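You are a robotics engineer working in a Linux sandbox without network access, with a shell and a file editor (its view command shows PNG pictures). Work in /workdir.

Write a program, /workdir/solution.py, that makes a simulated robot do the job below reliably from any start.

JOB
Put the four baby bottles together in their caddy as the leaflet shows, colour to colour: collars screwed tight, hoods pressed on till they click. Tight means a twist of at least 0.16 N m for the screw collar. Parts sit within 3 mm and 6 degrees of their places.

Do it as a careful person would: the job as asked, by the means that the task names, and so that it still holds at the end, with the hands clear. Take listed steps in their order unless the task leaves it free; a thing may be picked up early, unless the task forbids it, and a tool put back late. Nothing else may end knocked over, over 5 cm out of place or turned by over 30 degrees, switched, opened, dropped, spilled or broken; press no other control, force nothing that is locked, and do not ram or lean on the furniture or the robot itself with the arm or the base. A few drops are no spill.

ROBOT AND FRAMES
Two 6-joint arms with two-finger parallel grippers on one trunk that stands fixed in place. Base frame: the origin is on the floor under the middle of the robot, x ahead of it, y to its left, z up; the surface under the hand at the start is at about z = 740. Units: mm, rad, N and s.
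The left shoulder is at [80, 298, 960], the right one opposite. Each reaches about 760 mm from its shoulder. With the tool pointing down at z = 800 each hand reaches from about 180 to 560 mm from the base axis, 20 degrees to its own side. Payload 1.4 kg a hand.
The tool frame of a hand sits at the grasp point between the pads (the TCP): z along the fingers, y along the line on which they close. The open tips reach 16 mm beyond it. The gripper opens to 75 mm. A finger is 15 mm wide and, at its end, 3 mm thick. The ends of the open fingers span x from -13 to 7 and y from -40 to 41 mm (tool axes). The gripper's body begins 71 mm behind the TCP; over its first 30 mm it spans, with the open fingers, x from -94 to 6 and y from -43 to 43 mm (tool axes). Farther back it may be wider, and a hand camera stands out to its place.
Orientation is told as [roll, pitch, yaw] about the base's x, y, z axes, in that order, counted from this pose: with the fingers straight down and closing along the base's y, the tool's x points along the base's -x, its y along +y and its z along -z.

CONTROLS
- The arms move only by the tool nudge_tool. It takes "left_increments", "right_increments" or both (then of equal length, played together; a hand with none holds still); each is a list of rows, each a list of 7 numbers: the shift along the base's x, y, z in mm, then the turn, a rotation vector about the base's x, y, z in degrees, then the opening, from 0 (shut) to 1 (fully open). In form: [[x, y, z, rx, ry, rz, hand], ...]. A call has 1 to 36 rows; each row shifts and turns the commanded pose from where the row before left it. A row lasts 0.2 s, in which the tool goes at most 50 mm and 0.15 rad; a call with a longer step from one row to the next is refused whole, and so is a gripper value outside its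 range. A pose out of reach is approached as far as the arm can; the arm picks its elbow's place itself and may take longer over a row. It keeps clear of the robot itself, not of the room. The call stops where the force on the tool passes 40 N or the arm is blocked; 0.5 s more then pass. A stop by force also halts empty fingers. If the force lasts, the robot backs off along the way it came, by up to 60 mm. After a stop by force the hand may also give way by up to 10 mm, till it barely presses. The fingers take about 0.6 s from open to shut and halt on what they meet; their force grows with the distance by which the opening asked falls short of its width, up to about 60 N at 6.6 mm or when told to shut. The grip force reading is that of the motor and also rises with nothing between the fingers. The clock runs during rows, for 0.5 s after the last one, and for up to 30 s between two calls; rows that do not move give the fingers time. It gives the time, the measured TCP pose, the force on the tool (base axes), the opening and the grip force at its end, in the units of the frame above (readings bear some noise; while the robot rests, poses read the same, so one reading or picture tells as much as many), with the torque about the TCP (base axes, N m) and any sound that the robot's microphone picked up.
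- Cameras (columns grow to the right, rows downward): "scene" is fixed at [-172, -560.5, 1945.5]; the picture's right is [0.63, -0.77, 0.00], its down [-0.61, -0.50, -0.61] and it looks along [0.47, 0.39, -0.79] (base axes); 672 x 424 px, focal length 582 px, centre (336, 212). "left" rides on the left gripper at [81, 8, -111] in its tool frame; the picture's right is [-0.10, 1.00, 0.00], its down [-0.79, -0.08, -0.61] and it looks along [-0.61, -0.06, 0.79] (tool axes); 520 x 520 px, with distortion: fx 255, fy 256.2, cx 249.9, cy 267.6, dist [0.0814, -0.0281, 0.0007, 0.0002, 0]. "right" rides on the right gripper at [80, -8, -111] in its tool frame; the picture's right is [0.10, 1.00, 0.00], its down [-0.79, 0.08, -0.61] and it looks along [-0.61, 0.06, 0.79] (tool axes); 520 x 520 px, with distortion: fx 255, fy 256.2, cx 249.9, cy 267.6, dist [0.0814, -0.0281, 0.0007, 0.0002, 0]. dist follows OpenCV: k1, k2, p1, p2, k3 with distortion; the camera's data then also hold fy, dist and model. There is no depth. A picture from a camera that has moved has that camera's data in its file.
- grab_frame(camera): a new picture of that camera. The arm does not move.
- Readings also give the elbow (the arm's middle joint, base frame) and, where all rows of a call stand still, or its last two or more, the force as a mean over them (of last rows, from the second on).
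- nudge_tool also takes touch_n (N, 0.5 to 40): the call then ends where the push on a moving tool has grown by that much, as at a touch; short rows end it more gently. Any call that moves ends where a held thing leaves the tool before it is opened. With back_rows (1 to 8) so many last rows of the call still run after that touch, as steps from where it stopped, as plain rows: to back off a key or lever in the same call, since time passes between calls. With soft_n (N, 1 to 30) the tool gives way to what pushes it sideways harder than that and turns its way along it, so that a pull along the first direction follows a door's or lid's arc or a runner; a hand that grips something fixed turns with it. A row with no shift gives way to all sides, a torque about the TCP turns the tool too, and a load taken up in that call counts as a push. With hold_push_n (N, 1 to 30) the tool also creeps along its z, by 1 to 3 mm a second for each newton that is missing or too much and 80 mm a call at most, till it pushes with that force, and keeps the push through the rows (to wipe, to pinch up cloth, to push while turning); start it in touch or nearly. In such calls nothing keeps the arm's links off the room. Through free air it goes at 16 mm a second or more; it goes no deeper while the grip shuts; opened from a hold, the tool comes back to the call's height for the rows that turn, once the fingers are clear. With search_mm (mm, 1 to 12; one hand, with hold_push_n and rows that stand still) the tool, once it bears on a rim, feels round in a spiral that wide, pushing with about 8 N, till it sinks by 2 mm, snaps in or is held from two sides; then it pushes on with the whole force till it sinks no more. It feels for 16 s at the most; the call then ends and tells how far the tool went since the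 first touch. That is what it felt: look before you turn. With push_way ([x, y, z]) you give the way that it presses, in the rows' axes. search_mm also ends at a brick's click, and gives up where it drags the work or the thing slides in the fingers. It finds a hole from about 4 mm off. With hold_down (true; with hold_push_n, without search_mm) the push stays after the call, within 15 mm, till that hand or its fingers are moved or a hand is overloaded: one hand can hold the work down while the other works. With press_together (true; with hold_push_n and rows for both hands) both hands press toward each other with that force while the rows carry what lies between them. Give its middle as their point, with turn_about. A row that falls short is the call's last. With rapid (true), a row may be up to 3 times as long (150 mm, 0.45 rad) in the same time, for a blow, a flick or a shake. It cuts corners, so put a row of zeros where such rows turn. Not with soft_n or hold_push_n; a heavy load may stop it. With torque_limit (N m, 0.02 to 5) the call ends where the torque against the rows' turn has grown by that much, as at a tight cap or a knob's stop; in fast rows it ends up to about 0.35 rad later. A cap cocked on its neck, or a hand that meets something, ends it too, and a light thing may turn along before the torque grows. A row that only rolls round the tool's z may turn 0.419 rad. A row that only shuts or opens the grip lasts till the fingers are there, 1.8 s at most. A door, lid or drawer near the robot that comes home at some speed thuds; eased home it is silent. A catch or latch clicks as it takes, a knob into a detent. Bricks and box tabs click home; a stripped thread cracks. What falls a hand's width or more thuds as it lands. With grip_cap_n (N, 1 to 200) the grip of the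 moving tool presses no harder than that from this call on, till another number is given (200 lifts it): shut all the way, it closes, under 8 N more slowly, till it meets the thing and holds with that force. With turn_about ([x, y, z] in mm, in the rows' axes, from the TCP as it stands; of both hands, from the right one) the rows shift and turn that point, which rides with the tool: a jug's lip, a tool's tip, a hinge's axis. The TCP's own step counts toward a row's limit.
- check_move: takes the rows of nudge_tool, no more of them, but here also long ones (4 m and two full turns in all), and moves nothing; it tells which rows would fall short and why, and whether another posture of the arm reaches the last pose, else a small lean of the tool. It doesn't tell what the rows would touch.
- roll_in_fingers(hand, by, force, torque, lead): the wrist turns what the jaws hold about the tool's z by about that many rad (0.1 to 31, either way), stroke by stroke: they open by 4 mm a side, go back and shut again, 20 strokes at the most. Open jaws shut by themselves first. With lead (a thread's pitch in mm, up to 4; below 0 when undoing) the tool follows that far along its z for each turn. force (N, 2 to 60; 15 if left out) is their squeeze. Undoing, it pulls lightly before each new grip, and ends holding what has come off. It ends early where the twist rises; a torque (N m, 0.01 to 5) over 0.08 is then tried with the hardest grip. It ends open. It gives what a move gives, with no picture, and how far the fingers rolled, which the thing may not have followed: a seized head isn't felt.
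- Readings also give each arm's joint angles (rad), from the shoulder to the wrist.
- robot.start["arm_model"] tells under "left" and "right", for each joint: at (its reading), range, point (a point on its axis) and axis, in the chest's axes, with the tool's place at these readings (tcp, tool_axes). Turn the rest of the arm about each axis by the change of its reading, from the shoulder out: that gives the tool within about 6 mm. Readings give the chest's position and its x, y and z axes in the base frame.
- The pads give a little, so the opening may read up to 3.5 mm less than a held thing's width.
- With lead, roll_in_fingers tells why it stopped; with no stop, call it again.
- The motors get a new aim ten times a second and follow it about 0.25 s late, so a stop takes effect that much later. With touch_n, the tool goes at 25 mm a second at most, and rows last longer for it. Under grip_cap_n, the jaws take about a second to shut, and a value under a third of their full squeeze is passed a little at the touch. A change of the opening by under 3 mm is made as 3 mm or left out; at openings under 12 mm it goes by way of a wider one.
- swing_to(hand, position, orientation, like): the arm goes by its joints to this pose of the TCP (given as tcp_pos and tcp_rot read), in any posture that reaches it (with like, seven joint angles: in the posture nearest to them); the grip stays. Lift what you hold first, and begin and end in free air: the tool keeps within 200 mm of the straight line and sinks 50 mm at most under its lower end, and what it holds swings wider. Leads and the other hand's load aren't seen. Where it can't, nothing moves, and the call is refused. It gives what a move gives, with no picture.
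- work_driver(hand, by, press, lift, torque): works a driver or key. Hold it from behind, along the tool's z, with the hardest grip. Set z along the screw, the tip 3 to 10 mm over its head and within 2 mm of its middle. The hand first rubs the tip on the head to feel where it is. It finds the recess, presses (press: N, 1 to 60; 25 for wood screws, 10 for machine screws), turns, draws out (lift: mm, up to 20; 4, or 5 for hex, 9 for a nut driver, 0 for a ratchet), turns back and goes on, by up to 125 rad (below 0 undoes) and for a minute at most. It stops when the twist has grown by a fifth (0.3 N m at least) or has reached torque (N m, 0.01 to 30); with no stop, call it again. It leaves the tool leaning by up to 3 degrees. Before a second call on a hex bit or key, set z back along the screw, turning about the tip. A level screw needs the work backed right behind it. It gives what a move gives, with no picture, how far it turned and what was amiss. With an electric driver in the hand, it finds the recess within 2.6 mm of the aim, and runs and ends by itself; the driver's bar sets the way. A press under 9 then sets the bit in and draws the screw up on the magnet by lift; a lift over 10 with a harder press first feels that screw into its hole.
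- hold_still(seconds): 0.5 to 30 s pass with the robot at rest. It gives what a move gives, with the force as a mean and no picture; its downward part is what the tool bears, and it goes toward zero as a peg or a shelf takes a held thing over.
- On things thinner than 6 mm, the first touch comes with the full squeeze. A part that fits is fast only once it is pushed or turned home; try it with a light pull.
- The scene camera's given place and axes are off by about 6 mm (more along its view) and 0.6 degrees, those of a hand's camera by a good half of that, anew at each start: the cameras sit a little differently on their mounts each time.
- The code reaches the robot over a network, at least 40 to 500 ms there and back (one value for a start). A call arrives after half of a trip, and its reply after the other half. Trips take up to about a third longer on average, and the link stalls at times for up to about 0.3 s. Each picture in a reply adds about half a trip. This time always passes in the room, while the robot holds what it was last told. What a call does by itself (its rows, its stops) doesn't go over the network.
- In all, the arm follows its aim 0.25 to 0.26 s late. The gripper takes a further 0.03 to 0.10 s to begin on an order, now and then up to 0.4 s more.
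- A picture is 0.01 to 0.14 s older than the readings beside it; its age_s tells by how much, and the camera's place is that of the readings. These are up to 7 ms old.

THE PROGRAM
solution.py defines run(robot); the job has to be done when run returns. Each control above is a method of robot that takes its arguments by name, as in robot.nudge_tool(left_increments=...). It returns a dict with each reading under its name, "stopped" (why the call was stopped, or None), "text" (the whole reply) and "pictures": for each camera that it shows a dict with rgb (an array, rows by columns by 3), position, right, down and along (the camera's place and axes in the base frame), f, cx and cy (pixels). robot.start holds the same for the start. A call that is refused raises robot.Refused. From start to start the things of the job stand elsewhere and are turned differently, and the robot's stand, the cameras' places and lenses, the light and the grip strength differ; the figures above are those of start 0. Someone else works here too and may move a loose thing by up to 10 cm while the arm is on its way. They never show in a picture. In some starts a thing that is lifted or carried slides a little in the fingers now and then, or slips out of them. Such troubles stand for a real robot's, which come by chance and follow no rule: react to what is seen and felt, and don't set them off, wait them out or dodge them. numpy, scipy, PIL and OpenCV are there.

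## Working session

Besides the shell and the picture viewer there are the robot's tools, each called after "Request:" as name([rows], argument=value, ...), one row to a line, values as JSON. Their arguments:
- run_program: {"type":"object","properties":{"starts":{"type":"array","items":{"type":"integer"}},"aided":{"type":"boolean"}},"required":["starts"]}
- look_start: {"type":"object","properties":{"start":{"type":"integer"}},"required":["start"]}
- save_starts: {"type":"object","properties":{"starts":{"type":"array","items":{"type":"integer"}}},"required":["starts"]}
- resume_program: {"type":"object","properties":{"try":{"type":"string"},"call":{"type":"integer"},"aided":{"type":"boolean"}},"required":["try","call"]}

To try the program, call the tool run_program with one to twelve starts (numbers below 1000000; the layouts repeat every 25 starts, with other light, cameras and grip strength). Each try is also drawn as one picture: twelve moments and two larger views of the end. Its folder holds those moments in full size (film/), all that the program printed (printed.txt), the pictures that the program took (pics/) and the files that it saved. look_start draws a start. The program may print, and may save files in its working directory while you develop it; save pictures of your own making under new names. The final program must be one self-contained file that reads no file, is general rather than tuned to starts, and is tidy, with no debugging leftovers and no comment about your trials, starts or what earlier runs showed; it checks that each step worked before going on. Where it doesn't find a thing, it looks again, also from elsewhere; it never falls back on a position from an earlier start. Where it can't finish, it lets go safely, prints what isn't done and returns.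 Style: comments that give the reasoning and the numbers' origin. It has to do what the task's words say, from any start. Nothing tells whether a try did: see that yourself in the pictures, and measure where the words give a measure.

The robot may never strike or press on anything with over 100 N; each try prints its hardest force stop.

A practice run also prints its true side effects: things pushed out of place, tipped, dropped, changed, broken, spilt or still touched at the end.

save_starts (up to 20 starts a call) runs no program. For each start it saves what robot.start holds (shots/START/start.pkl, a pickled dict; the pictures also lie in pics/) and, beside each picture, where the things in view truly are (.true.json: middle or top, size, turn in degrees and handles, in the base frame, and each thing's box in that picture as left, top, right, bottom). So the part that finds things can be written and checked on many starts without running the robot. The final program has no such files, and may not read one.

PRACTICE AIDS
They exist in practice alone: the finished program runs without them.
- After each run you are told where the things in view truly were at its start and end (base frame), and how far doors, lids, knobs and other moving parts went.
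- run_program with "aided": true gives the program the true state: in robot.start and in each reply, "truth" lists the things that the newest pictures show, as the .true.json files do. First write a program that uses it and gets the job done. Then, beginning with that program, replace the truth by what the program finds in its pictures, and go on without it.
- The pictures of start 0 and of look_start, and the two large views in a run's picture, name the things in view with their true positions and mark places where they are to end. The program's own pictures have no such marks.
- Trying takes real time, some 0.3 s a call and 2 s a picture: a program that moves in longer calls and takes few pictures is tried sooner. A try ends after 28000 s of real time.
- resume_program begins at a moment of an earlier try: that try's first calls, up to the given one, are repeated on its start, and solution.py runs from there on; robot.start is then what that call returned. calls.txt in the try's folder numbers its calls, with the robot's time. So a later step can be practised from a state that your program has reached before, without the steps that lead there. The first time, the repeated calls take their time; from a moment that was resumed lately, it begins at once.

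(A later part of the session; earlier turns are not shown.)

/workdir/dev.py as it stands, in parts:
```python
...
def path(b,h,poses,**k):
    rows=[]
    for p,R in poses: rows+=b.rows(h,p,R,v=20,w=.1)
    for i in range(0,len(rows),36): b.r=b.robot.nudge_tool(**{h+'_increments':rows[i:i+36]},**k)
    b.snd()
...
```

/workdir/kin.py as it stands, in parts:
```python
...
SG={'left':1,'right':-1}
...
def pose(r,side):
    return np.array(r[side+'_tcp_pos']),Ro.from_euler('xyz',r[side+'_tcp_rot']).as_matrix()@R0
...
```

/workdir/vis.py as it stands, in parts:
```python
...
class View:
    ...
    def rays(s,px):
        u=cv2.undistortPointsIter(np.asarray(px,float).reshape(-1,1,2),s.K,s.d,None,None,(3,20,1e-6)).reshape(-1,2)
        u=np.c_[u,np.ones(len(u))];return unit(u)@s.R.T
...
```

Request:
run_program(starts=[0,1,2,5,10,12,22,24], aided=true)

```text
start 0: the program ran to its end; ended at 57 s after 35 calls; force stops 0; side effects: none; picture: runs/025_start0/film.png
truly, at the start (base frame, mm): bottle caddy middle [560.0, 132.0, 756.0], turned -91.0 degrees; baby bottle middle [493.0, 352.0, 790.0], turned -177.0 degrees; vent tube middle [548.0, -385.0, 753.0], turned 68.0 degrees; teat middle [330.0, -35.0, 760.0], turned 8.0 degrees; baby bottle middle [453.0, 242.0, 790.0], turned 150.0 degrees; vent tube middle [647.0, -384.0, 753.0], turned 136.0 degrees; teat middle [472.0, -18.0, 760.0], turned 119.0 degrees; baby bottle middle [623.0, 359.0, 790.0], turned -49.0 degrees; vent tube middle [582.0, -199.0, 753.0], turned -107.0 degrees; teat middle [661.0, -4.0, 760.0], turned 149.0 degrees; baby bottle middle [752.0, 442.0, 790.0], turned 114.0 degrees; vent tube middle [400.0, -384.0, 753.0], turned 55.0 degrees; teat middle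 [658.0, -142.0, 760.0], turned 13.0 degrees; screw collar middle [385.0, -123.0, 749.0], turned -92.0 degrees; bottle hood middle [432.0, 532.0, 764.0], turned -18.0 degrees; screw collar middle [466.0, -132.0, 749.0], turned -92.0 degrees
truly, at the end (base frame, mm): bottle caddy middle [560.0, 132.0, 756.0], turned -91.0 degrees; baby bottle middle [493.0, 352.0, 790.0], turned -177.0 degrees; vent tube middle [548.0, -385.0, 753.0], turned 68.0 degrees; teat middle [330.0, -35.0, 760.0], turned 8.0 degrees; baby bottle middle [453.0, 242.0, 790.0], turned 150.0 degrees; vent tube middle [647.0, -384.0, 753.0], turned 136.0 degrees; teat middle [472.0, -18.0, 760.0], turned 119.0 degrees; baby bottle middle [623.0, 359.0, 790.0], turned -49.0 degrees; vent tube middle [582.0, -199.0, 753.0], turned -107.0 degrees; teat middle [661.0, -4.0, 760.0], turned 149.0 degrees; baby bottle middle [752.0, 442.0, 790.0], turned 114.0 degrees; vent tube middle [400.0, -384.0, 753.0], turned 55.0 degrees; teat middle [658.0, -142.0, 760.0], turned 13.0 degrees; bottle hood middle [432.0, 532.0, 764.0], turned -18.0 degrees; screw collar middle [466.0, -132.0, 749.0], turned -92.0 degrees; bottle hood middle [400.0, 447.0, 764.0], turned -171.0 degrees

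start 1: the program ran to its end; ended at 60 s after 35 calls; force stops 0; side effects: none; picture: runs/025_start1/film.png
truly, at the start (base frame, mm): bottle caddy middle [546.0, 72.0, 756.0], turned -91.0 degrees; baby bottle middle [448.0, 56.0, 790.0], turned -24.0 degrees; vent tube middle [573.0, -410.0, 753.0], turned -154.0 degrees; teat middle [759.0, -341.0, 760.0], turned 165.0 degrees; baby bottle middle [389.0, 439.0, 790.0], turned 174.0 degrees; vent tube middle [423.0, -374.0, 753.0], turned -104.0 degrees; teat middle [445.0, -34.0, 760.0], turned -82.0 degrees; baby bottle middle [686.0, 243.0, 790.0], turned -163.0 degrees; vent tube middle [497.0, -397.0, 753.0], turned -75.0 degrees; teat middle [670.0, -3.0, 760.0], turned 117.0 degrees; baby bottle middle [512.0, 466.0, 790.0], turned 55.0 degrees; vent tube middle [369.0, -297.0, 753.0], turned -87.0 degrees; teat middle [556.0, -146.0, 760.0], turned 21.0 degrees; screw collar middle [359.0, -146.0, 749.0], turned 83.0 degrees; bottle hood middle [403.0, 306.0, 764.0], turned 78.0 degrees; screw collar middle [484.0, -197.0, 749.0], turned 3.0 degrees
truly, at the end (base frame, mm): bottle caddy middle [546.0, 72.0, 756.0], turned -91.0 degrees; baby bottle middle [448.0, 56.0, 790.0], turned -24.0 degrees; vent tube middle [573.0, -410.0, 753.0], turned -154.0 degrees; teat middle [759.0, -341.0, 760.0], turned 165.0 degrees; baby bottle middle [389.0, 439.0, 790.0], turned 174.0 degrees; vent tube middle [423.0, -374.0, 753.0], turned -104.0 degrees; teat middle [445.0, -34.0, 760.0], turned -82.0 degrees; baby bottle middle [686.0, 243.0, 790.0], turned -163.0 degrees; vent tube middle [497.0, -397.0, 753.0], turned -75.0 degrees; teat middle [670.0, -3.0, 760.0], turned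 117.0 degrees; baby bottle middle [512.0, 466.0, 790.0], turned 55.0 degrees; vent tube middle [369.0, -297.0, 753.0], turned -87.0 degrees; teat middle [556.0, -146.0, 760.0], turned 21.0 degrees; screw collar middle [359.0, -146.0, 749.0], turned 83.0 degrees; bottle hood middle [403.0, 306.0, 764.0], turned 78.0 degrees; screw collar middle [484.0, -197.0, 749.0], turned 3.0 degrees

start 2: the program ran to its end; ended at 64 s after 35 calls; force stops 0; side effects: none; picture: runs/025_start2/film.png
truly, at the start (base frame, mm): bottle caddy middle [538.0, 81.0, 756.0], turned -97.0 degrees; baby bottle middle [502.0, 353.0, 790.0], turned 70.0 degrees; vent tube middle [407.0, -272.0, 753.0], turned -106.0 degrees; teat middle [323.0, -222.0, 760.0], turned 110.0 degrees; baby bottle middle [392.0, 130.0, 790.0], turned 163.0 degrees; vent tube middle [341.0, -107.0, 753.0], turned -87.0 degrees; teat middle [380.0, -454.0, 760.0], turned -167.0 degrees; baby bottle middle [728.0, 350.0, 790.0], turned -160.0 degrees; vent tube middle [472.0, -390.0, 753.0], turned 97.0 degrees; teat middle [755.0, -364.0, 760.0], turned -104.0 degrees; baby bottle middle [346.0, 386.0, 790.0], turned -53.0 degrees; vent tube middle [564.0, -297.0, 793.0], turned -119.0 degrees; teat middle [717.0, -213.0, 760.0], turned 94.0 degrees; screw collar middle [295.0, -11.0, 749.0], turned -162.0 degrees; bottle hood middle [588.0, 358.0, 764.0], turned -7.0 degrees; screw collar middle [676.0, -293.0, 749.0], turned -150.0 degrees
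truly, at the end (base frame, mm): bottle caddy middle [538.0, 81.0, 756.0], turned -97.0 degrees; baby bottle middle [502.0, 353.0, 790.0], turned 70.0 degrees; vent tube middle [407.0, -272.0, 753.0], turned -106.0 degrees; teat middle [380.0, -454.0, 760.0], turned -167.0 degrees; baby bottle middle [728.0, 350.0, 790.0], turned -160.0 degrees; vent tube middle [472.0, -390.0, 753.0], turned 97.0 degrees; teat middle [755.0, -364.0, 760.0], turned -104.0 degrees; baby bottle middle [346.0, 386.0, 790.0], turned -53.0 degrees; vent tube middle [564.0, -297.0, 793.0], turned -119.0 degrees; teat middle [717.0, -213.0, 760.0], turned 94.0 degrees; screw collar middle [295.0, -11.0, 749.0], turned -162.0 degrees; bottle hood middle [588.0, 358.0, 764.0], turned -7.0 degrees; screw collar middle [676.0, -293.0, 749.0], turned -150.0 degrees; bottle hood middle [308.0, 195.0, 764.0], turned 103.0 degrees; screw collar middle [577.0, -192.0, 749.0], turned 2.0 degrees; bottle hood middle [298.0, 103.0, 764.0], turned -55.0 degrees

start 5: the program ran to its end; ended at 74 s after 35 calls; force stops 0; side effects: none; picture: runs/025_start5/film.png
truly, at the start (base frame, mm): bottle caddy middle [500.0, 122.0, 756.0], turned 17.0 degrees; baby bottle middle [670.0, 311.0, 790.0], turned 175.0 degrees; vent tube middle [690.0, -328.0, 753.0], turned 57.0 degrees; teat middle [524.0, -95.0, 760.0], turned 109.0 degrees; baby bottle middle [558.0, 282.0, 790.0], turned -33.0 degrees; vent tube middle [382.0, -220.0, 753.0], turned 86.0 degrees; teat middle [519.0, -457.0, 760.0], turned 58.0 degrees; baby bottle middle [693.0, 437.0, 790.0], turned 119.0 degrees; vent tube middle [501.0, -291.0, 793.0], turned 49.0 degrees; teat middle [741.0, -215.0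, 760.0], turned -59.0 degrees; baby bottle middle [409.0, 511.0, 790.0], turned 131.0 degrees; vent tube middle [356.0, -446.0, 753.0], turned 149.0 degrees; teat middle [483.0, -26.0, 760.0], turned 86.0 degrees; screw collar middle [540.0, -180.0, 749.0], turned 148.0 degrees; bottle hood middle [520.0, 411.0, 764.0], turned -130.0 degrees; screw collar middle [611.0, -90.0, 749.0], turned -5.0 degrees
truly, at the end (base frame, mm): bottle caddy middle [500.0, 122.0, 756.0], turned 17.0 degrees; baby bottle middle [670.0, 311.0, 790.0], turned 175.0 degrees; vent tube middle [690.0, -328.0, 753.0], turned 57.0 degrees; teat middle [524.0, -95.0, 760.0], turned 109.0 degrees; baby bottle middle [558.0, 282.0, 790.0], turned -33.0 degrees; vent tube middle [382.0, -220.0, 753.0], turned 86.0 degrees; teat middle [519.0, -457.0, 760.0], turned 58.0 degrees; baby bottle middle [693.0, 437.0, 790.0], turned 119.0 degrees; vent tube middle [501.0, -291.0, 793.0], turned 49.0 degrees; teat middle [741.0, -215.0, 760.0], turned -59.0 degrees; baby bottle middle [409.0, 511.0, 790.0], turned 131.0 degrees; vent tube middle [356.0, -446.0, 753.0], turned 149.0 degrees; teat middle [483.0, -26.0, 760.0], turned 86.0 degrees; bottle hood middle [520.0, 411.0, 764.0], turned -130.0 degrees; screw collar middle [611.0, -90.0, 749.0], turned -5.0 degrees; bottle hood middle [410.0, 366.0, 764.0], turned -63.0 degrees

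start 10: the program ran to its end; ended at 60 s after 35 calls; force stops 0; side effects: none; picture: runs/025_start10/film.png
truly, at the start (base frame, mm): bottle caddy middle [612.0, -35.0, 756.0], turned -80.0 degrees; baby bottle middle [459.0, 403.0, 790.0], turned 92.0 degrees; vent tube middle [434.0, -370.0, 755.0], turned -167.0 degrees; teat middle [450.0, -33.0, 760.0], turned -107.0 degrees; baby bottle middle [457.0, 209.0, 790.0], turned -93.0 degrees; vent tube middle [555.0, -501.0, 753.0], turned -21.0 degrees; teat middle [487.0, -246.0, 760.0], turned -172.0 degrees; baby bottle middle [378.0, 235.0, 790.0], turned -178.0 degrees; vent tube middle [636.0, -483.0, 753.0], turned -70.0 degrees; teat middle [728.0, -379.0, 760.0], turned -76.0 degrees; baby bottle middle [528.0, 321.0, 790.0], turned 31.0 degrees; vent tube middle [365.0, -531.0, 753.0], turned 123.0 degrees; teat middle [450.0, -543.0, 760.0], turned -160.0 degrees; screw collar middle [350.0, -334.0, 749.0], turned 94.0 degrees; bottle hood middle [613.0, 302.0, 764.0], turned 170.0 degrees; screw collar middle [455.0, -151.0, 749.0], turned -2.0 degrees
truly, at the end (base frame, mm): bottle caddy middle [612.0, -35.0, 756.0], turned -80.0 degrees; baby bottle middle [459.0, 403.0, 790.0], turned 92.0 degrees; vent tube middle [434.0, -370.0, 755.0], turned -167.0 degrees; teat middle [450.0, -33.0, 760.0], turned -107.0 degrees; baby bottle middle [457.0, 209.0, 790.0], turned -93.0 degrees; vent tube middle [555.0, -501.0, 753.0], turned -21.0 degrees; teat middle [487.0, -246.0, 760.0], turned -172.0 degrees; baby bottle middle [378.0, 235.0, 790.0], turned -178.0 degrees; vent tube middle [636.0, -483.0, 753.0], turned -70.0 degrees; teat middle [728.0, -379.0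, 760.0], turned -76.0 degrees; baby bottle middle [528.0, 321.0, 790.0], turned 31.0 degrees; vent tube middle [365.0, -531.0, 753.0], turned 123.0 degrees; teat middle [450.0, -543.0, 760.0], turned -160.0 degrees; screw collar middle [350.0, -334.0, 749.0], turned 94.0 degrees; bottle hood middle [613.0, 302.0, 764.0], turned 170.0 degrees; screw collar middle [455.0, -151.0, 749.0], turned -2.0 degrees

start 12: the program ran to its end; ended at 72 s after 35 calls; force stops 0; side effects: none; picture: runs/025_start12/film.png
truly, at the start (base frame, mm): bottle caddy middle [482.0, -90.0, 756.0], turned -90.0 degrees; baby bottle middle [360.0, -39.0, 790.0], turned -79.0 degrees; vent tube middle [544.0, -555.0, 753.0], turned -76.0 degrees; teat middle [272.0, -315.0, 760.0], turned -85.0 degrees; baby bottle middle [355.0, 74.0, 790.0], turned -128.0 degrees; vent tube middle [456.0, -559.0, 753.0], turned -66.0 degrees; teat middle [541.0, -379.0, 760.0], turned 64.0 degrees; baby bottle middle [674.0, 293.0, 790.0], turned 121.0 degrees; vent tube middle [341.0, -315.0, 753.0], turned 74.0 degrees; teat middle [398.0, -237.0, 760.0], turned 39.0 degrees; baby bottle middle [402.0, 231.0, 790.0], turned 36.0 degrees; vent tube middle [267.0, -540.0, 753.0], turned -174.0 degrees; teat middle [593.0, -269.0, 760.0], turned 96.0 degrees; screw collar middle [253.0, -389.0, 749.0], turned -17.0 degrees; bottle hood middle [292.0, 360.0, 764.0], turned -180.0 degrees; screw collar middle [261.0, -33.0, 749.0], turned 122.0 degrees
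truly, at the end (base frame, mm): bottle caddy middle [482.0, -90.0, 756.0], turned -90.0 degrees; baby bottle middle [360.0, -39.0, 790.0], turned -79.0 degrees; vent tube middle [544.0, -555.0, 753.0], turned -76.0 degrees; teat middle [272.0, -315.0, 760.0], turned -85.0 degrees; baby bottle middle [355.0, 74.0, 790.0], turned -128.0 degrees; vent tube middle [456.0, -559.0, 753.0], turned -66.0 degrees; teat middle [541.0, -379.0, 760.0], turned 64.0 degrees; baby bottle middle [674.0, 293.0, 790.0], turned 121.0 degrees; vent tube middle [341.0, -315.0, 753.0], turned 74.0 degrees; teat middle [398.0, -237.0, 760.0], turned 39.0 degrees; baby bottle middle [402.0, 231.0, 790.0], turned 36.0 degrees; vent tube middle [267.0, -540.0, 753.0], turned -174.0 degrees; teat middle [593.0, -269.0, 760.0], turned 96.0 degrees; screw collar middle [253.0, -389.0, 749.0], turned -17.0 degrees; bottle hood middle [292.0, 360.0, 764.0], turned -180.0 degrees; screw collar middle [261.0, -33.0, 749.0], turned 122.0 degrees

start 22: the program ran to its end; ended at 70 s after 35 calls; force stops 0; side effects: none; picture: runs/025_start22/film.png
truly, at the start (base frame, mm): bottle caddy middle [628.0, -81.0, 756.0], turned -94.0 degrees; baby bottle middle [568.0, 260.0, 790.0], turned 13.0 degrees; vent tube middle [468.0, -411.0, 755.0], turned -173.0 degrees; teat middle [479.0, -561.0, 760.0], turned -53.0 degrees; baby bottle middle [344.0, 69.0, 790.0], turned -6.0 degrees; vent tube middle [685.0, -422.0, 753.0], turned 28.0 degrees; teat middle [547.0, -303.0, 760.0], turned -86.0 degrees; baby bottle middle [457.0, 236.0, 790.0], turned -30.0 degrees; vent tube middle [335.0, -258.0, 753.0], turned 16.0 degrees; teat middle [699.0, -514.0, 760.0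], turned 37.0 degrees; baby bottle middle [432.0, 136.0, 790.0], turned 95.0 degrees; vent tube middle [366.0, -490.0, 753.0], turned 154.0 degrees; teat middle [368.0, -372.0, 760.0], turned -123.0 degrees; screw collar middle [366.0, -171.0, 749.0], turned -134.0 degrees; bottle hood middle [635.0, 182.0, 764.0], turned -93.0 degrees; screw collar middle [422.0, -290.0, 749.0], turned 133.0 degrees
truly, at the end (base frame, mm): bottle caddy middle [628.0, -81.0, 756.0], turned -94.0 degrees; vent tube middle [468.0, -411.0, 755.0], turned -173.0 degrees; teat middle [479.0, -561.0, 760.0], turned -53.0 degrees; vent tube middle [685.0, -422.0, 753.0], turned 28.0 degrees; teat middle [547.0, -303.0, 760.0], turned -86.0 degrees; baby bottle middle [457.0, 236.0, 790.0], turned -30.0 degrees; vent tube middle [335.0, -258.0, 753.0], turned 16.0 degrees; teat middle [699.0, -514.0, 760.0], turned 37.0 degrees; baby bottle middle [432.0, 136.0, 790.0], turned 95.0 degrees; vent tube middle [366.0, -490.0, 753.0], turned 154.0 degrees; teat middle [368.0, -372.0, 760.0], turned -123.0 degrees; screw collar middle [366.0, -171.0, 749.0], turned -134.0 degrees; bottle hood middle [635.0, 182.0, 764.0], turned -93.0 degrees; screw collar middle [422.0, -290.0, 749.0], turned 133.0 degrees; bottle hood middle [343.0, 229.0, 764.0], turned 130.0 degrees; screw collar middle [474.0, -53.0, 749.0], turned 137.0 degrees

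start 24: the program ran to its end; ended at 66 s after 35 calls; force stops 0; side effects: none; picture: runs/025_start24/film.png
truly, at the start (base frame, mm): bottle caddy middle [582.0, 60.0, 756.0], turned -90.0 degrees; baby bottle middle [355.0, 279.0, 790.0], turned -166.0 degrees; vent tube middle [308.0, -314.0, 750.0], turned 70.0 degrees; teat middle [608.0, -435.0, 760.0], turned -90.0 degrees; baby bottle middle [452.0, 168.0, 790.0], turned -146.0 degrees; vent tube middle [495.0, -325.0, 794.0], turned -90.0 degrees; teat middle [482.0, -76.0, 760.0], turned -173.0 degrees; baby bottle middle [454.0, 274.0, 790.0], turned 6.0 degrees; vent tube middle [705.0, -52.0, 758.0], turned -90.0 degrees; teat middle [679.0, 122.0, 760.0], turned 94.0 degrees; baby bottle middle [631.0, 402.0, 790.0], turned -150.0 degrees; vent tube middle [674.0, -225.0, 753.0], turned 97.0 degrees; teat middle [402.0, -34.0, 760.0], turned 139.0 degrees; screw collar middle [492.0, -483.0, 749.0], turned -87.0 degrees; bottle hood middle [741.0, 433.0, 764.0], turned 95.0 degrees; screw collar middle [546.0, -163.0, 749.0], turned 75.0 degrees
truly, at the end (base frame, mm): bottle caddy middle [582.0, 60.0, 756.0], turned -90.0 degrees; baby bottle middle [355.0, 279.0, 790.0], turned -166.0 degrees; vent tube middle [308.0, -314.0, 750.0], turned 70.0 degrees; teat middle [608.0, -435.0, 760.0], turned -90.0 degrees; baby bottle middle [452.0, 168.0, 790.0], turned -146.0 degrees; vent tube middle [495.0, -325.0, 794.0], turned -90.0 degrees; teat middle [482.0, -76.0, 760.0], turned -173.0 degrees; baby bottle middle [454.0, 274.0, 790.0], turned 6.0 degrees; vent tube middle [705.0, -52.0, 758.0], turned -90.0 degrees; teat middle [679.0, 122.0, 760.0], turned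 94.0 degrees; baby bottle middle [631.0, 402.0, 790.0], turned -150.0 degrees; vent tube middle [674.0, -225.0, 753.0], turned 97.0 degrees; teat middle [402.0, -34.0, 760.0], turned 139.0 degrees; screw collar middle [492.0, -483.0, 749.0], turned -87.0 degrees; bottle hood middle [741.0, 433.0, 764.0], turned 95.0 degrees; screw collar middle [546.0, -163.0, 749.0], turned 75.0 degrees
```

```bash
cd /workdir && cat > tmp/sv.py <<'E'
import sys,pickle,cv2,numpy as np
L=pickle.load(open(f'/workdir/runs/025_start{sys.argv[1]}/log.pkl','rb'))
ims=[cv2.resize(cv2.convertScaleAbs(cv2.imdecode(l['pic']['rgb'],1)[:,:,::-1],alpha=1.2),(400,400),interpolation=cv2.INTER_AREA) for l in L]
cv2.imwrite('/workdir/tmp/a.png',np.vstack([np.hstack(ims[i:i+4]) for i in range(0,16,4)]))
E
python3 tmp/sv.py 24
```

```text
(no output)
```

View /workdir/tmp/a.png

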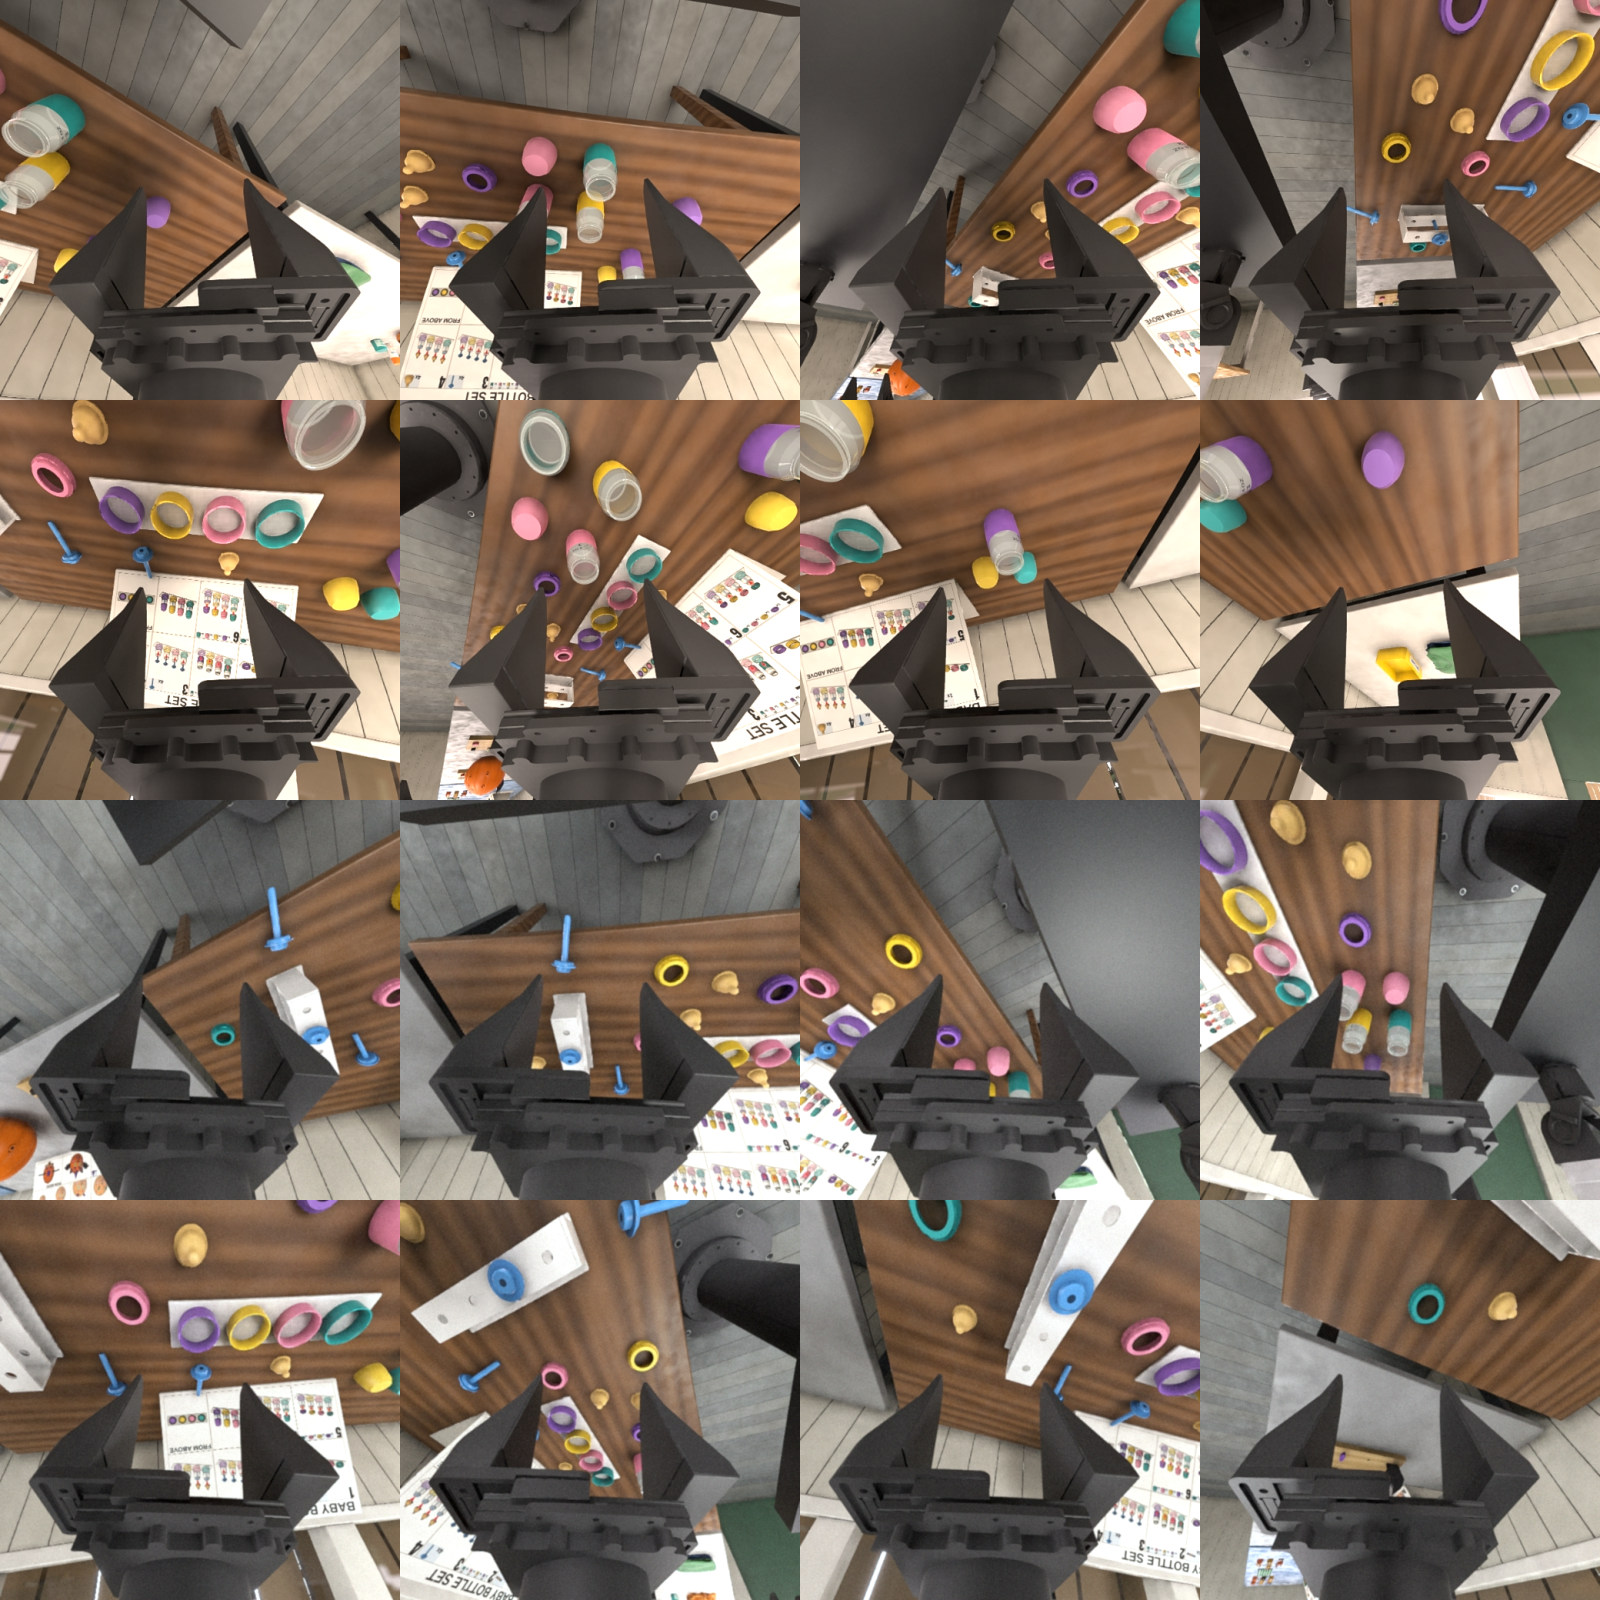

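```bash
cd /workdir && python3 tmp/cal4.py | grep -E " (g|gb|gs|gt|gbstq) " | cut -c1-170 | head -20; python3 - <<'E'
import pickle,numpy as np
P,H=pickle.load(open('/workdir/prof.pkl','rb'))
for k in P: print(k,np.round(P[k],1).tolist())
for k in H: print(k,np.round(H[k],1).tolist())
L=pickle.load(open('/workdir/runs/025_start0/log.pkl','rb'))
print({k:v for k,v in L[0]['pic'].items() if k!='rgb'})
print([k for k in L[0]['r']]);print(L[0]['r']['text'][:900])
E
```

```text
0 l 57 g     chi 7.7 tcp [1.61 2.46 1.05] rot [0.24 0.16 0.19] [-0.6  2.9 -3.2  4.5  1.1  0.1  1.5 -0.3 -0.2  0.2 -0.  -0.4]
0 l 57 gb    chi 1.9 tcp [0.59 0.87 0.81] rot [0.12 0.18 0.16] 
0 l 57 gs    chi 7.5 tcp [1.62 2.37 1.04] rot [0.28 0.22 0.13] [-0.6  0.   3.2 -1.8 -0.6 -0.1  0.  -0.2 -0.1 -0.1]
0 l 57 gt    chi 6.9 tcp [1.66 2.25 1.11] rot [0.21 0.19 0.17] [-0.7 -0.2  2.3  0.3  0.7 -0.8  0.1]
0 l 57 gbstq chi 1.0 tcp [0.48 0.6  0.61] rot [0.1  0.13 0.08] 
0 r 51 g     chi 3.3 tcp [0.61 1.31 1.03] rot [0.26 0.11 0.15] [-0.4 -0.  -1.3  1.6 -0.2  0.1 -0.7  0.1  1.2  0.   0.   0.3]
0 r 51 gb    chi 1.5 tcp [0.4  0.96 0.57] rot [0.09 0.11 0.16] 
0 r 51 gs    chi 2.7 tcp [0.51 0.78 1.15] rot [0.25 0.13 0.15] [ 0.5  0.5  1.6 -1.9 -0.4 -0.   0.1 -0.  -0.2 -0.2]
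0 r 51 gt    chi 3.5 tcp [0.57 1.26 0.94] rot [0.25 0.13 0.16] [ 0.4  0.4  1.1 -0.9  0.5 -0.4 -0.1]
0 r 51 gbstq chi 0.9 tcp [0.32 0.46 0.51] rot [0.07 0.09 0.09] 
12 l 41 g     chi 5.6 tcp [1.89 1.26 0.77] rot [0.19 0.44 0.18] [ 1.  -3.9  3.1 -4.6  1.9  0.6  0.9 -1.2 -0.7 -0.1 -0.  -1.6]
12 l 41 gb    chi 1.4 tcp [0.63 0.59 0.65] rot [0.11 0.14 0.2 ] 
12 l 41 gs    chi 4.9 tcp [1.72 1.23 0.83] rot [0.17 0.41 0.14] [ 1.5  0.7  0.7  0.1 -0.2 -0.1 -0.2 -0.  -0.1 -0. ]
12 l 41 gt    chi 5.3 tcp [1.75 1.23 0.68] rot [0.2  0.44 0.19] [ 1.4  0.3 -0.4  0.   0.6  0.1  0. ]
12 l 41 gbstq chi 0.9 tcp [0.42 0.36 0.61] rot [0.07 0.11 0.07] 
12 r 53 g     chi 2.9 tcp [0.74 0.97 0.57] rot [0.25 0.16 0.13] [-0.2 -1.3  0.4 -0.5 -0.5 -0.1  0.6 -0.9 -0.6 -0.   0.1 -0.1]
12 r 53 gb    chi 1.4 tcp [0.53 0.94 0.37] rot [0.1  0.08 0.13] 
12 r 53 gs    chi 2.1 tcp [0.71 0.79 0.68] rot [0.2  0.16 0.07] [ 0.7  0.2  1.  -0.5 -0.3 -0.  -0.1 -0.  -0.1 -0. ]
12 r 53 gt    chi 2.8 tcp [0.66 0.89 0.56] rot [0.25 0.19 0.13] [ 0.8  0.1  0.4 -0.6  0.5  0.1  0.1]
12 r 53 gbstq chi 0.6 tcp [0.41 0.41 0.31] rot [0.08 0.09 0.06] 
cup [[0.0, 6.8], [31.9, 6.8], [32.4, 31.7], [0.0, 31.7]]
bottle [[0.0, 0.0], [24.4, 0.0], [27.1, 2.8], [27.3, 50.0], [0.0, 50.0]]
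hood [[0.0, -0.0], [27.4, -0.0], [27.5, 10.2], [26.2, 22.0], [24.0, 35.7], [18.8, 47.4], [0.0, 47.4]]
collar [[0.0, -0.0], [27.4, -0.0], [27.3, 9.5], [24.6, 12.0], [24.0, 17.3], [0.0, 17.3]]
teat [[0.0, 0.0], [20.1, 0.0], [20.7, 1.5], [16.0, 3.0], [16.9, 10.1], [14.8, 17.2], [10.6, 21.6], [6.6, 26.0], [5.9, 30.1], [6.4, 34.5], [4.7, 38.3], [1.9, 39.5], [0.0, 39.5]]
vent [[0.0, 0.0], [2.5, 0.0], [4.6, 3.6], [4.8, 68.5], [15.0, 70.3], [17.6, 76.0], [20.3, 76.1], [20.5, 78.3], [12.8, 78.3], [11.2, 87.5], [0.0, 87.5]]
cup [[29.3, 29.9], [28.8, 6.9]]
collar [[17.2, 17.8], [17.2, 16.5]]
bottle [[25.7, 52.6]]
{'position': array([ 180.3,  391.1, 1069.9]), 'right': array([-0.4899,  0.8718,  0.0017]), 'down': array([0.6911, 0.3872, 0.6103]), 'along': array([ 0.5314,  0.3001, -0.7922]), 'f': 255.0, 'cx': 249.9, 'cy': 267.6, 'fy': 256.2, 'dist': array([ 0.0814, -0.0281,  0.0007,  0.0002,  0.    ]), 'model': 'radial', 'age_s': 0.046}
['stopped', 'text', 'clock', 'left_tcp_pos', 'left_tcp_rot', 'left_force', 'left_moment', 'left_grip_width', 'left_gripper_force', 'left_joint angles', 'left_elbow', 'right_tcp_pos', 'right_tcp_rot', 'right_force', 'right_moment', 'right_grip_width', 'right_gripper_force', 'right_joint angles', 'right_elbow', "left joints allow a turn about the tool's z of", 'chest position', 'chest axes', 'truth']
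clock: 4.8
left_tcp_pos: [249.7, 431.1, 959.7]
left_tcp_rot: [0.002, 0.002, 0.611]
left_force: [0.7, 1.6, 0.7]
left_moment: [0.0, 0.01, 0.03]
left_grip_width: 75.0
left_gripper_force: 0.1
left_joint angles: [-0.604, 0.016, 0.0, 1.892, 1.236, 1.573, 0.007]
left_elbow: [80.0, 314.1, 1223.9]
right_tcp_pos: [238.3, -477.9, 979.4]
right_tcp_rot: [-0.004, -0.087, -0.779]
right_force: [1.1, -0.9, -0.7]
right_moment: [-0.02, 0.04, 0.03]
right_grip_width: 75.0
right_gripper_force: 0.0
right_joint angles: [-0.782, 0.01, 0.0, 1.808, 1.237, 1.574, -0.003]
right_elbow: [76.1, -316.0, 1224.0]
left joints allow a turn about the tool's z of: [2.094, -2.094]
chest position: [-0.1, -0.1, 960.0]
chest axes: [[1.0, 0.0, 0.0], [0.0, 1.0, 0.0], [0.0, 0.0, 1.0]]
```

```bash
cd /workdir && cat > tmp/fing.py <<'E'
import sys,pickle,cv2,numpy as np
L=pickle.load(open('/workdir/runs/025_start0/log.pkl','rb'))
out=[]
for h in('left','right'):
    m=np.mean([cv2.imdecode(l['pic']['rgb'],1) for l in L if l['cam']==h],0)
    im=cv2.resize(np.clip(m*1.7,0,255).astype(np.uint8)[200:520,:,::-1],None,fx=2,fy=2,interpolation=cv2.INTER_CUBIC)
    for x in range(0,520,50):cv2.line(im,(2*x,0),(2*x,12),(0,0,255));cv2.putText(im,str(x),(2*x,24),0,.4,(0,0,255))
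    for y in range(200,520,50):cv2.line(im,(0,2*y-400),(12,2*y-400),(0,0,255));cv2.putText(im,str(y),(14,2*y-396),0,.4,(0,0,255))
    out.append(im)
cv2.imwrite('/workdir/tmp/a.png',np.vstack(out))
E
python3 tmp/fing.py
```

```text
(no output)
```

View /workdir/tmp/a.png

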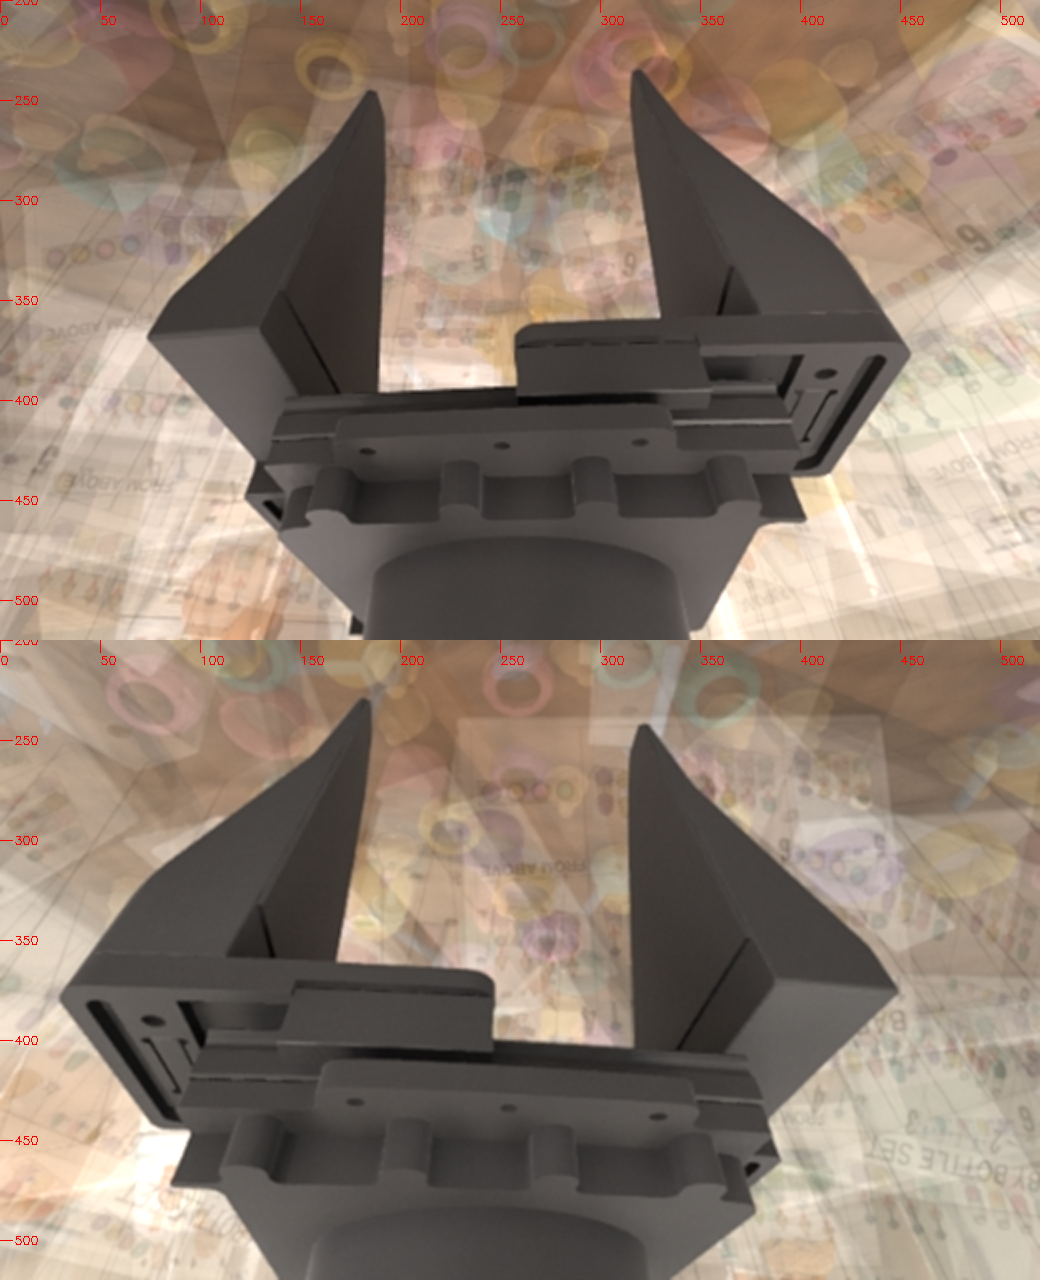

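```bash
cd /workdir && cat > tmp/fing2.py <<'E'
import sys;sys.path.insert(0,'/workdir')
from vis import *
import glob
import matplotlib;matplotlib.use('Agg');import matplotlib.pyplot as plt
fig,ax=plt.subplots(1,2,figsize=(14,8))
for d in sorted(glob.glob('runs/025_start*')):
  L=pickle.load(open(d+'/log.pkl','rb'))
  for h in SG:
    E=[l for l in L if l['cam']==h]
    m=np.mean([cv2.imdecode(l['pic']['rgb'],1) for l in E],0)
    pic=dict(E[0]['pic'],rgb=m);v=View(pic);p,R=pose(E[0]['r'],h)
    v.C=(v.C-p)@R;v.R=R.T@v.R
    if d.endswith(('t0','t5')):print(h,v.C,v.R.T.round(4).tolist(),v.f,v.c)
    g=v.im[:,:,0];fg=np.median(g[290:330,150:180]);bg=np.median(g[240:300,220:280])
    mk=(cv2.resize(g,None,fx=4,fy=4,interpolation=cv2.INTER_CUBIC)<fg+.4*(bg-fg)).astype(np.uint8)
    c=max(cv2.findContours(mk,cv2.RETR_EXTERNAL,cv2.CHAIN_APPROX_NONE)[0],key=len)[:,0];c=(c+.5)/4-.5;c=c[c[:,1]<380]
    for s in(-1,1):
        k=c[(c[:,0]-252)*s>15];tip=k[k[:,1].argmin()];r=v.rays(k);t=v.rays(tip[None])[0]
        inner=(k[:,0]-tip[0])*s<(k[:,1]-tip[1])*.3
        X=v.C+r[inner]*((37.5*s-v.C[1])/r[inner][:,1])[:,None];ax[0].plot(X[:,0],X[:,2],'.',ms=1)
        X=v.C+r[~inner]*((5-v.C[0])/r[~inner][:,0])[:,None];ax[1].plot(X[:,1]*s-37.5,X[:,2],'.',ms=1)
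ax[0].axis([-70,20,-70,30]);ax[1].axis([-10,40,-70,30])
for a in ax:a.grid();a.set_aspect(1)
plt.savefig('tmp/a.png',dpi=70)
E
python3 tmp/fing2.py
```

```text
Traceback (most recent call last):
  File "/workdir/tmp/fing2.py", line 4, in <module>
    import matplotlib;matplotlib.use('Agg');import matplotlib.pyplot as plt
    ^^^^^^^^^^^^^^^^^
ModuleNotFoundError: No module named 'matplotlib'
```

View /workdir/tmp/a.png

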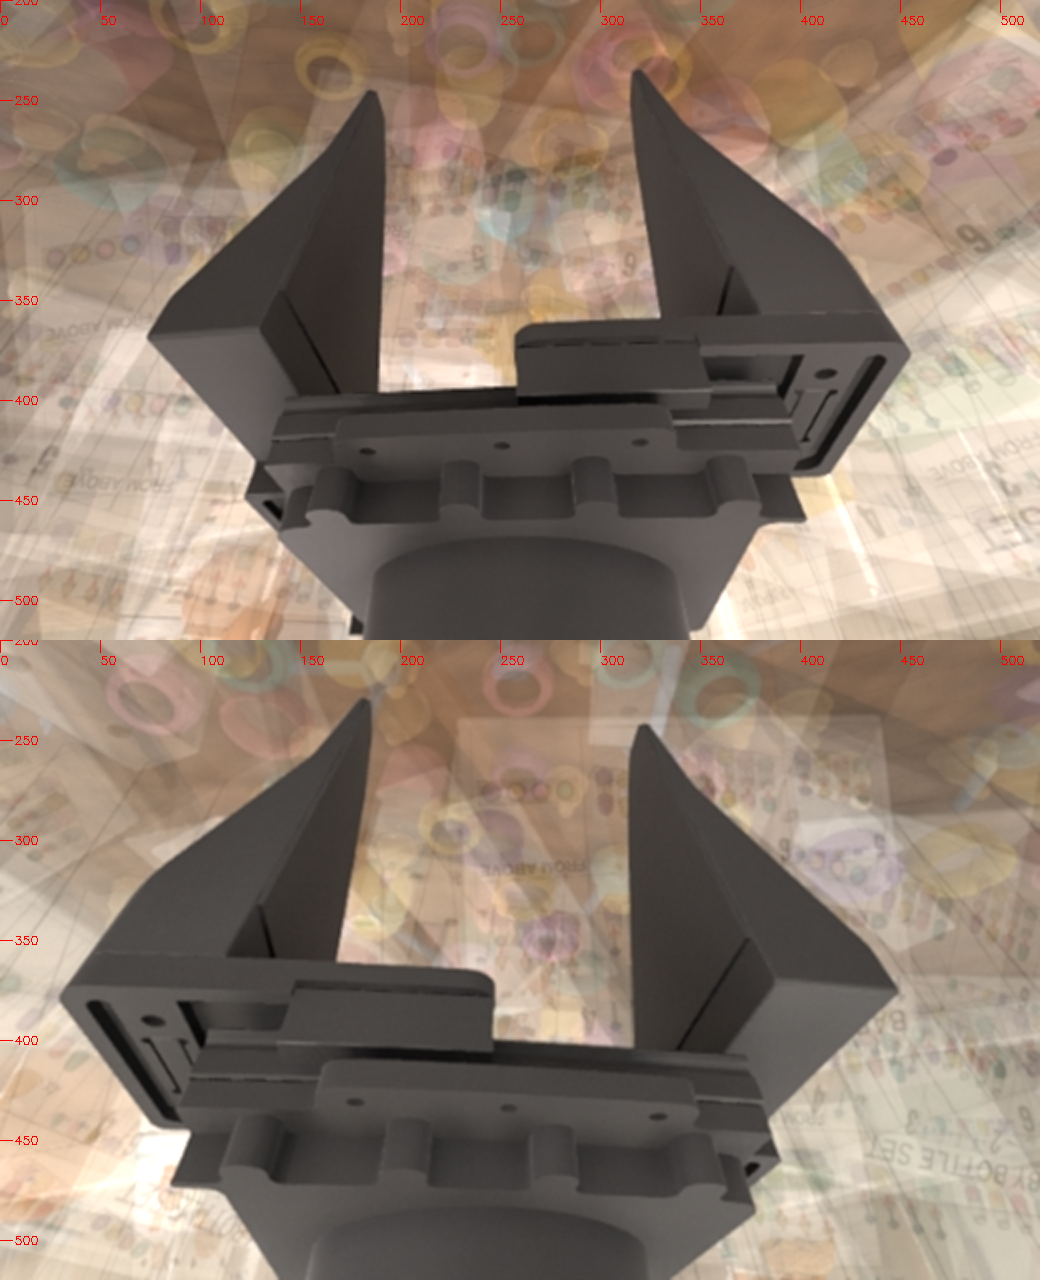

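```bash
cd /workdir && cat > tmp/plot.py <<'E'
import cv2,numpy as np
class Ax:
    def __init__(s,x0,x1,y0,y1,k,grid=10):
        s.x0,s.y1,s.k=x0,y1,k;s.im=np.full((int((y1-y0)*k),int((x1-x0)*k),3),255,np.uint8)
        for x in range(int(np.ceil(x0/grid))*grid,int(x1),grid):cv2.line(s.im,s.P(x,y0),s.P(x,y1),(225,)*3);cv2.putText(s.im,str(x),(s.P(x,0)[0],10),0,.33,(0,0,0))
        for y in range(int(np.ceil(y0/grid))*grid,int(y1),grid):cv2.line(s.im,s.P(x0,y),s.P(x1,y),(225,)*3);cv2.putText(s.im,str(y),(0,s.P(0,y)[1]),0,.33,(0,0,0))
    def P(s,x,y):return int(round((x-s.x0)*s.k)),int(round((s.y1-y)*s.k))
    def dots(s,x,y,c,r=0):
        for a,b in zip(x,y):cv2.circle(s.im,s.P(a,b),r,c,-1)
E
sed -i 's/^import matplotlib.*/sys.path.insert(0,"tmp");from plot import Ax/; s/^fig,ax=.*/ax=[Ax(-70,20,-70,30,7),Ax(-10,40,-70,30,7)]/; s/ax\[0\].plot(X\[:,0\],X\[:,2\],.*/ax[0].dots(X[:,0],X[:,2],(255,0,0) if (s*SG[h]>0) else (0,0,255))/; s/ax\[1\].plot(.*/ax[1].dots(X[:,1]*s-37.5,X[:,2],(255,0,0) if (s*SG[h]>0) else (0,0,255))/; /^ax\[0\].axis/d; /^for a in ax/d; s/^plt.savefig.*/cv2.imwrite("tmp\/a.png",np.hstack([a.im for a in ax]))/' tmp/fing2.py && python3 tmp/fing2.py
```

```text
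left [  80.012    7.271 -110.026] [[-0.0989, 0.9951, 0.0001], [-0.787, -0.0781, -0.612], [-0.609, -0.0606, 0.7908]] [255.  256.2] [249.9 267.6]
right [  80.169   -7.751 -110.576] [[0.098, 0.9952, 0.0002], [-0.7863, 0.0776, -0.6129], [-0.61, 0.0599, 0.7901]] [255.  256.2] [249.9 267.6]
left [  80.901    8.328 -110.26 ] [[-0.0981, 0.9952, 0.0003], [-0.7877, -0.0774, -0.6111], [-0.6082, -0.0602, 0.7915]] [255.  256.2] [249.9 267.6]
right [  80.799   -7.525 -110.591] [[0.0977, 0.9952, 0.0003], [-0.7866, 0.0774, -0.6126], [-0.6097, 0.0596, 0.7904]] [255.  256.2] [249.9 267.6]
```

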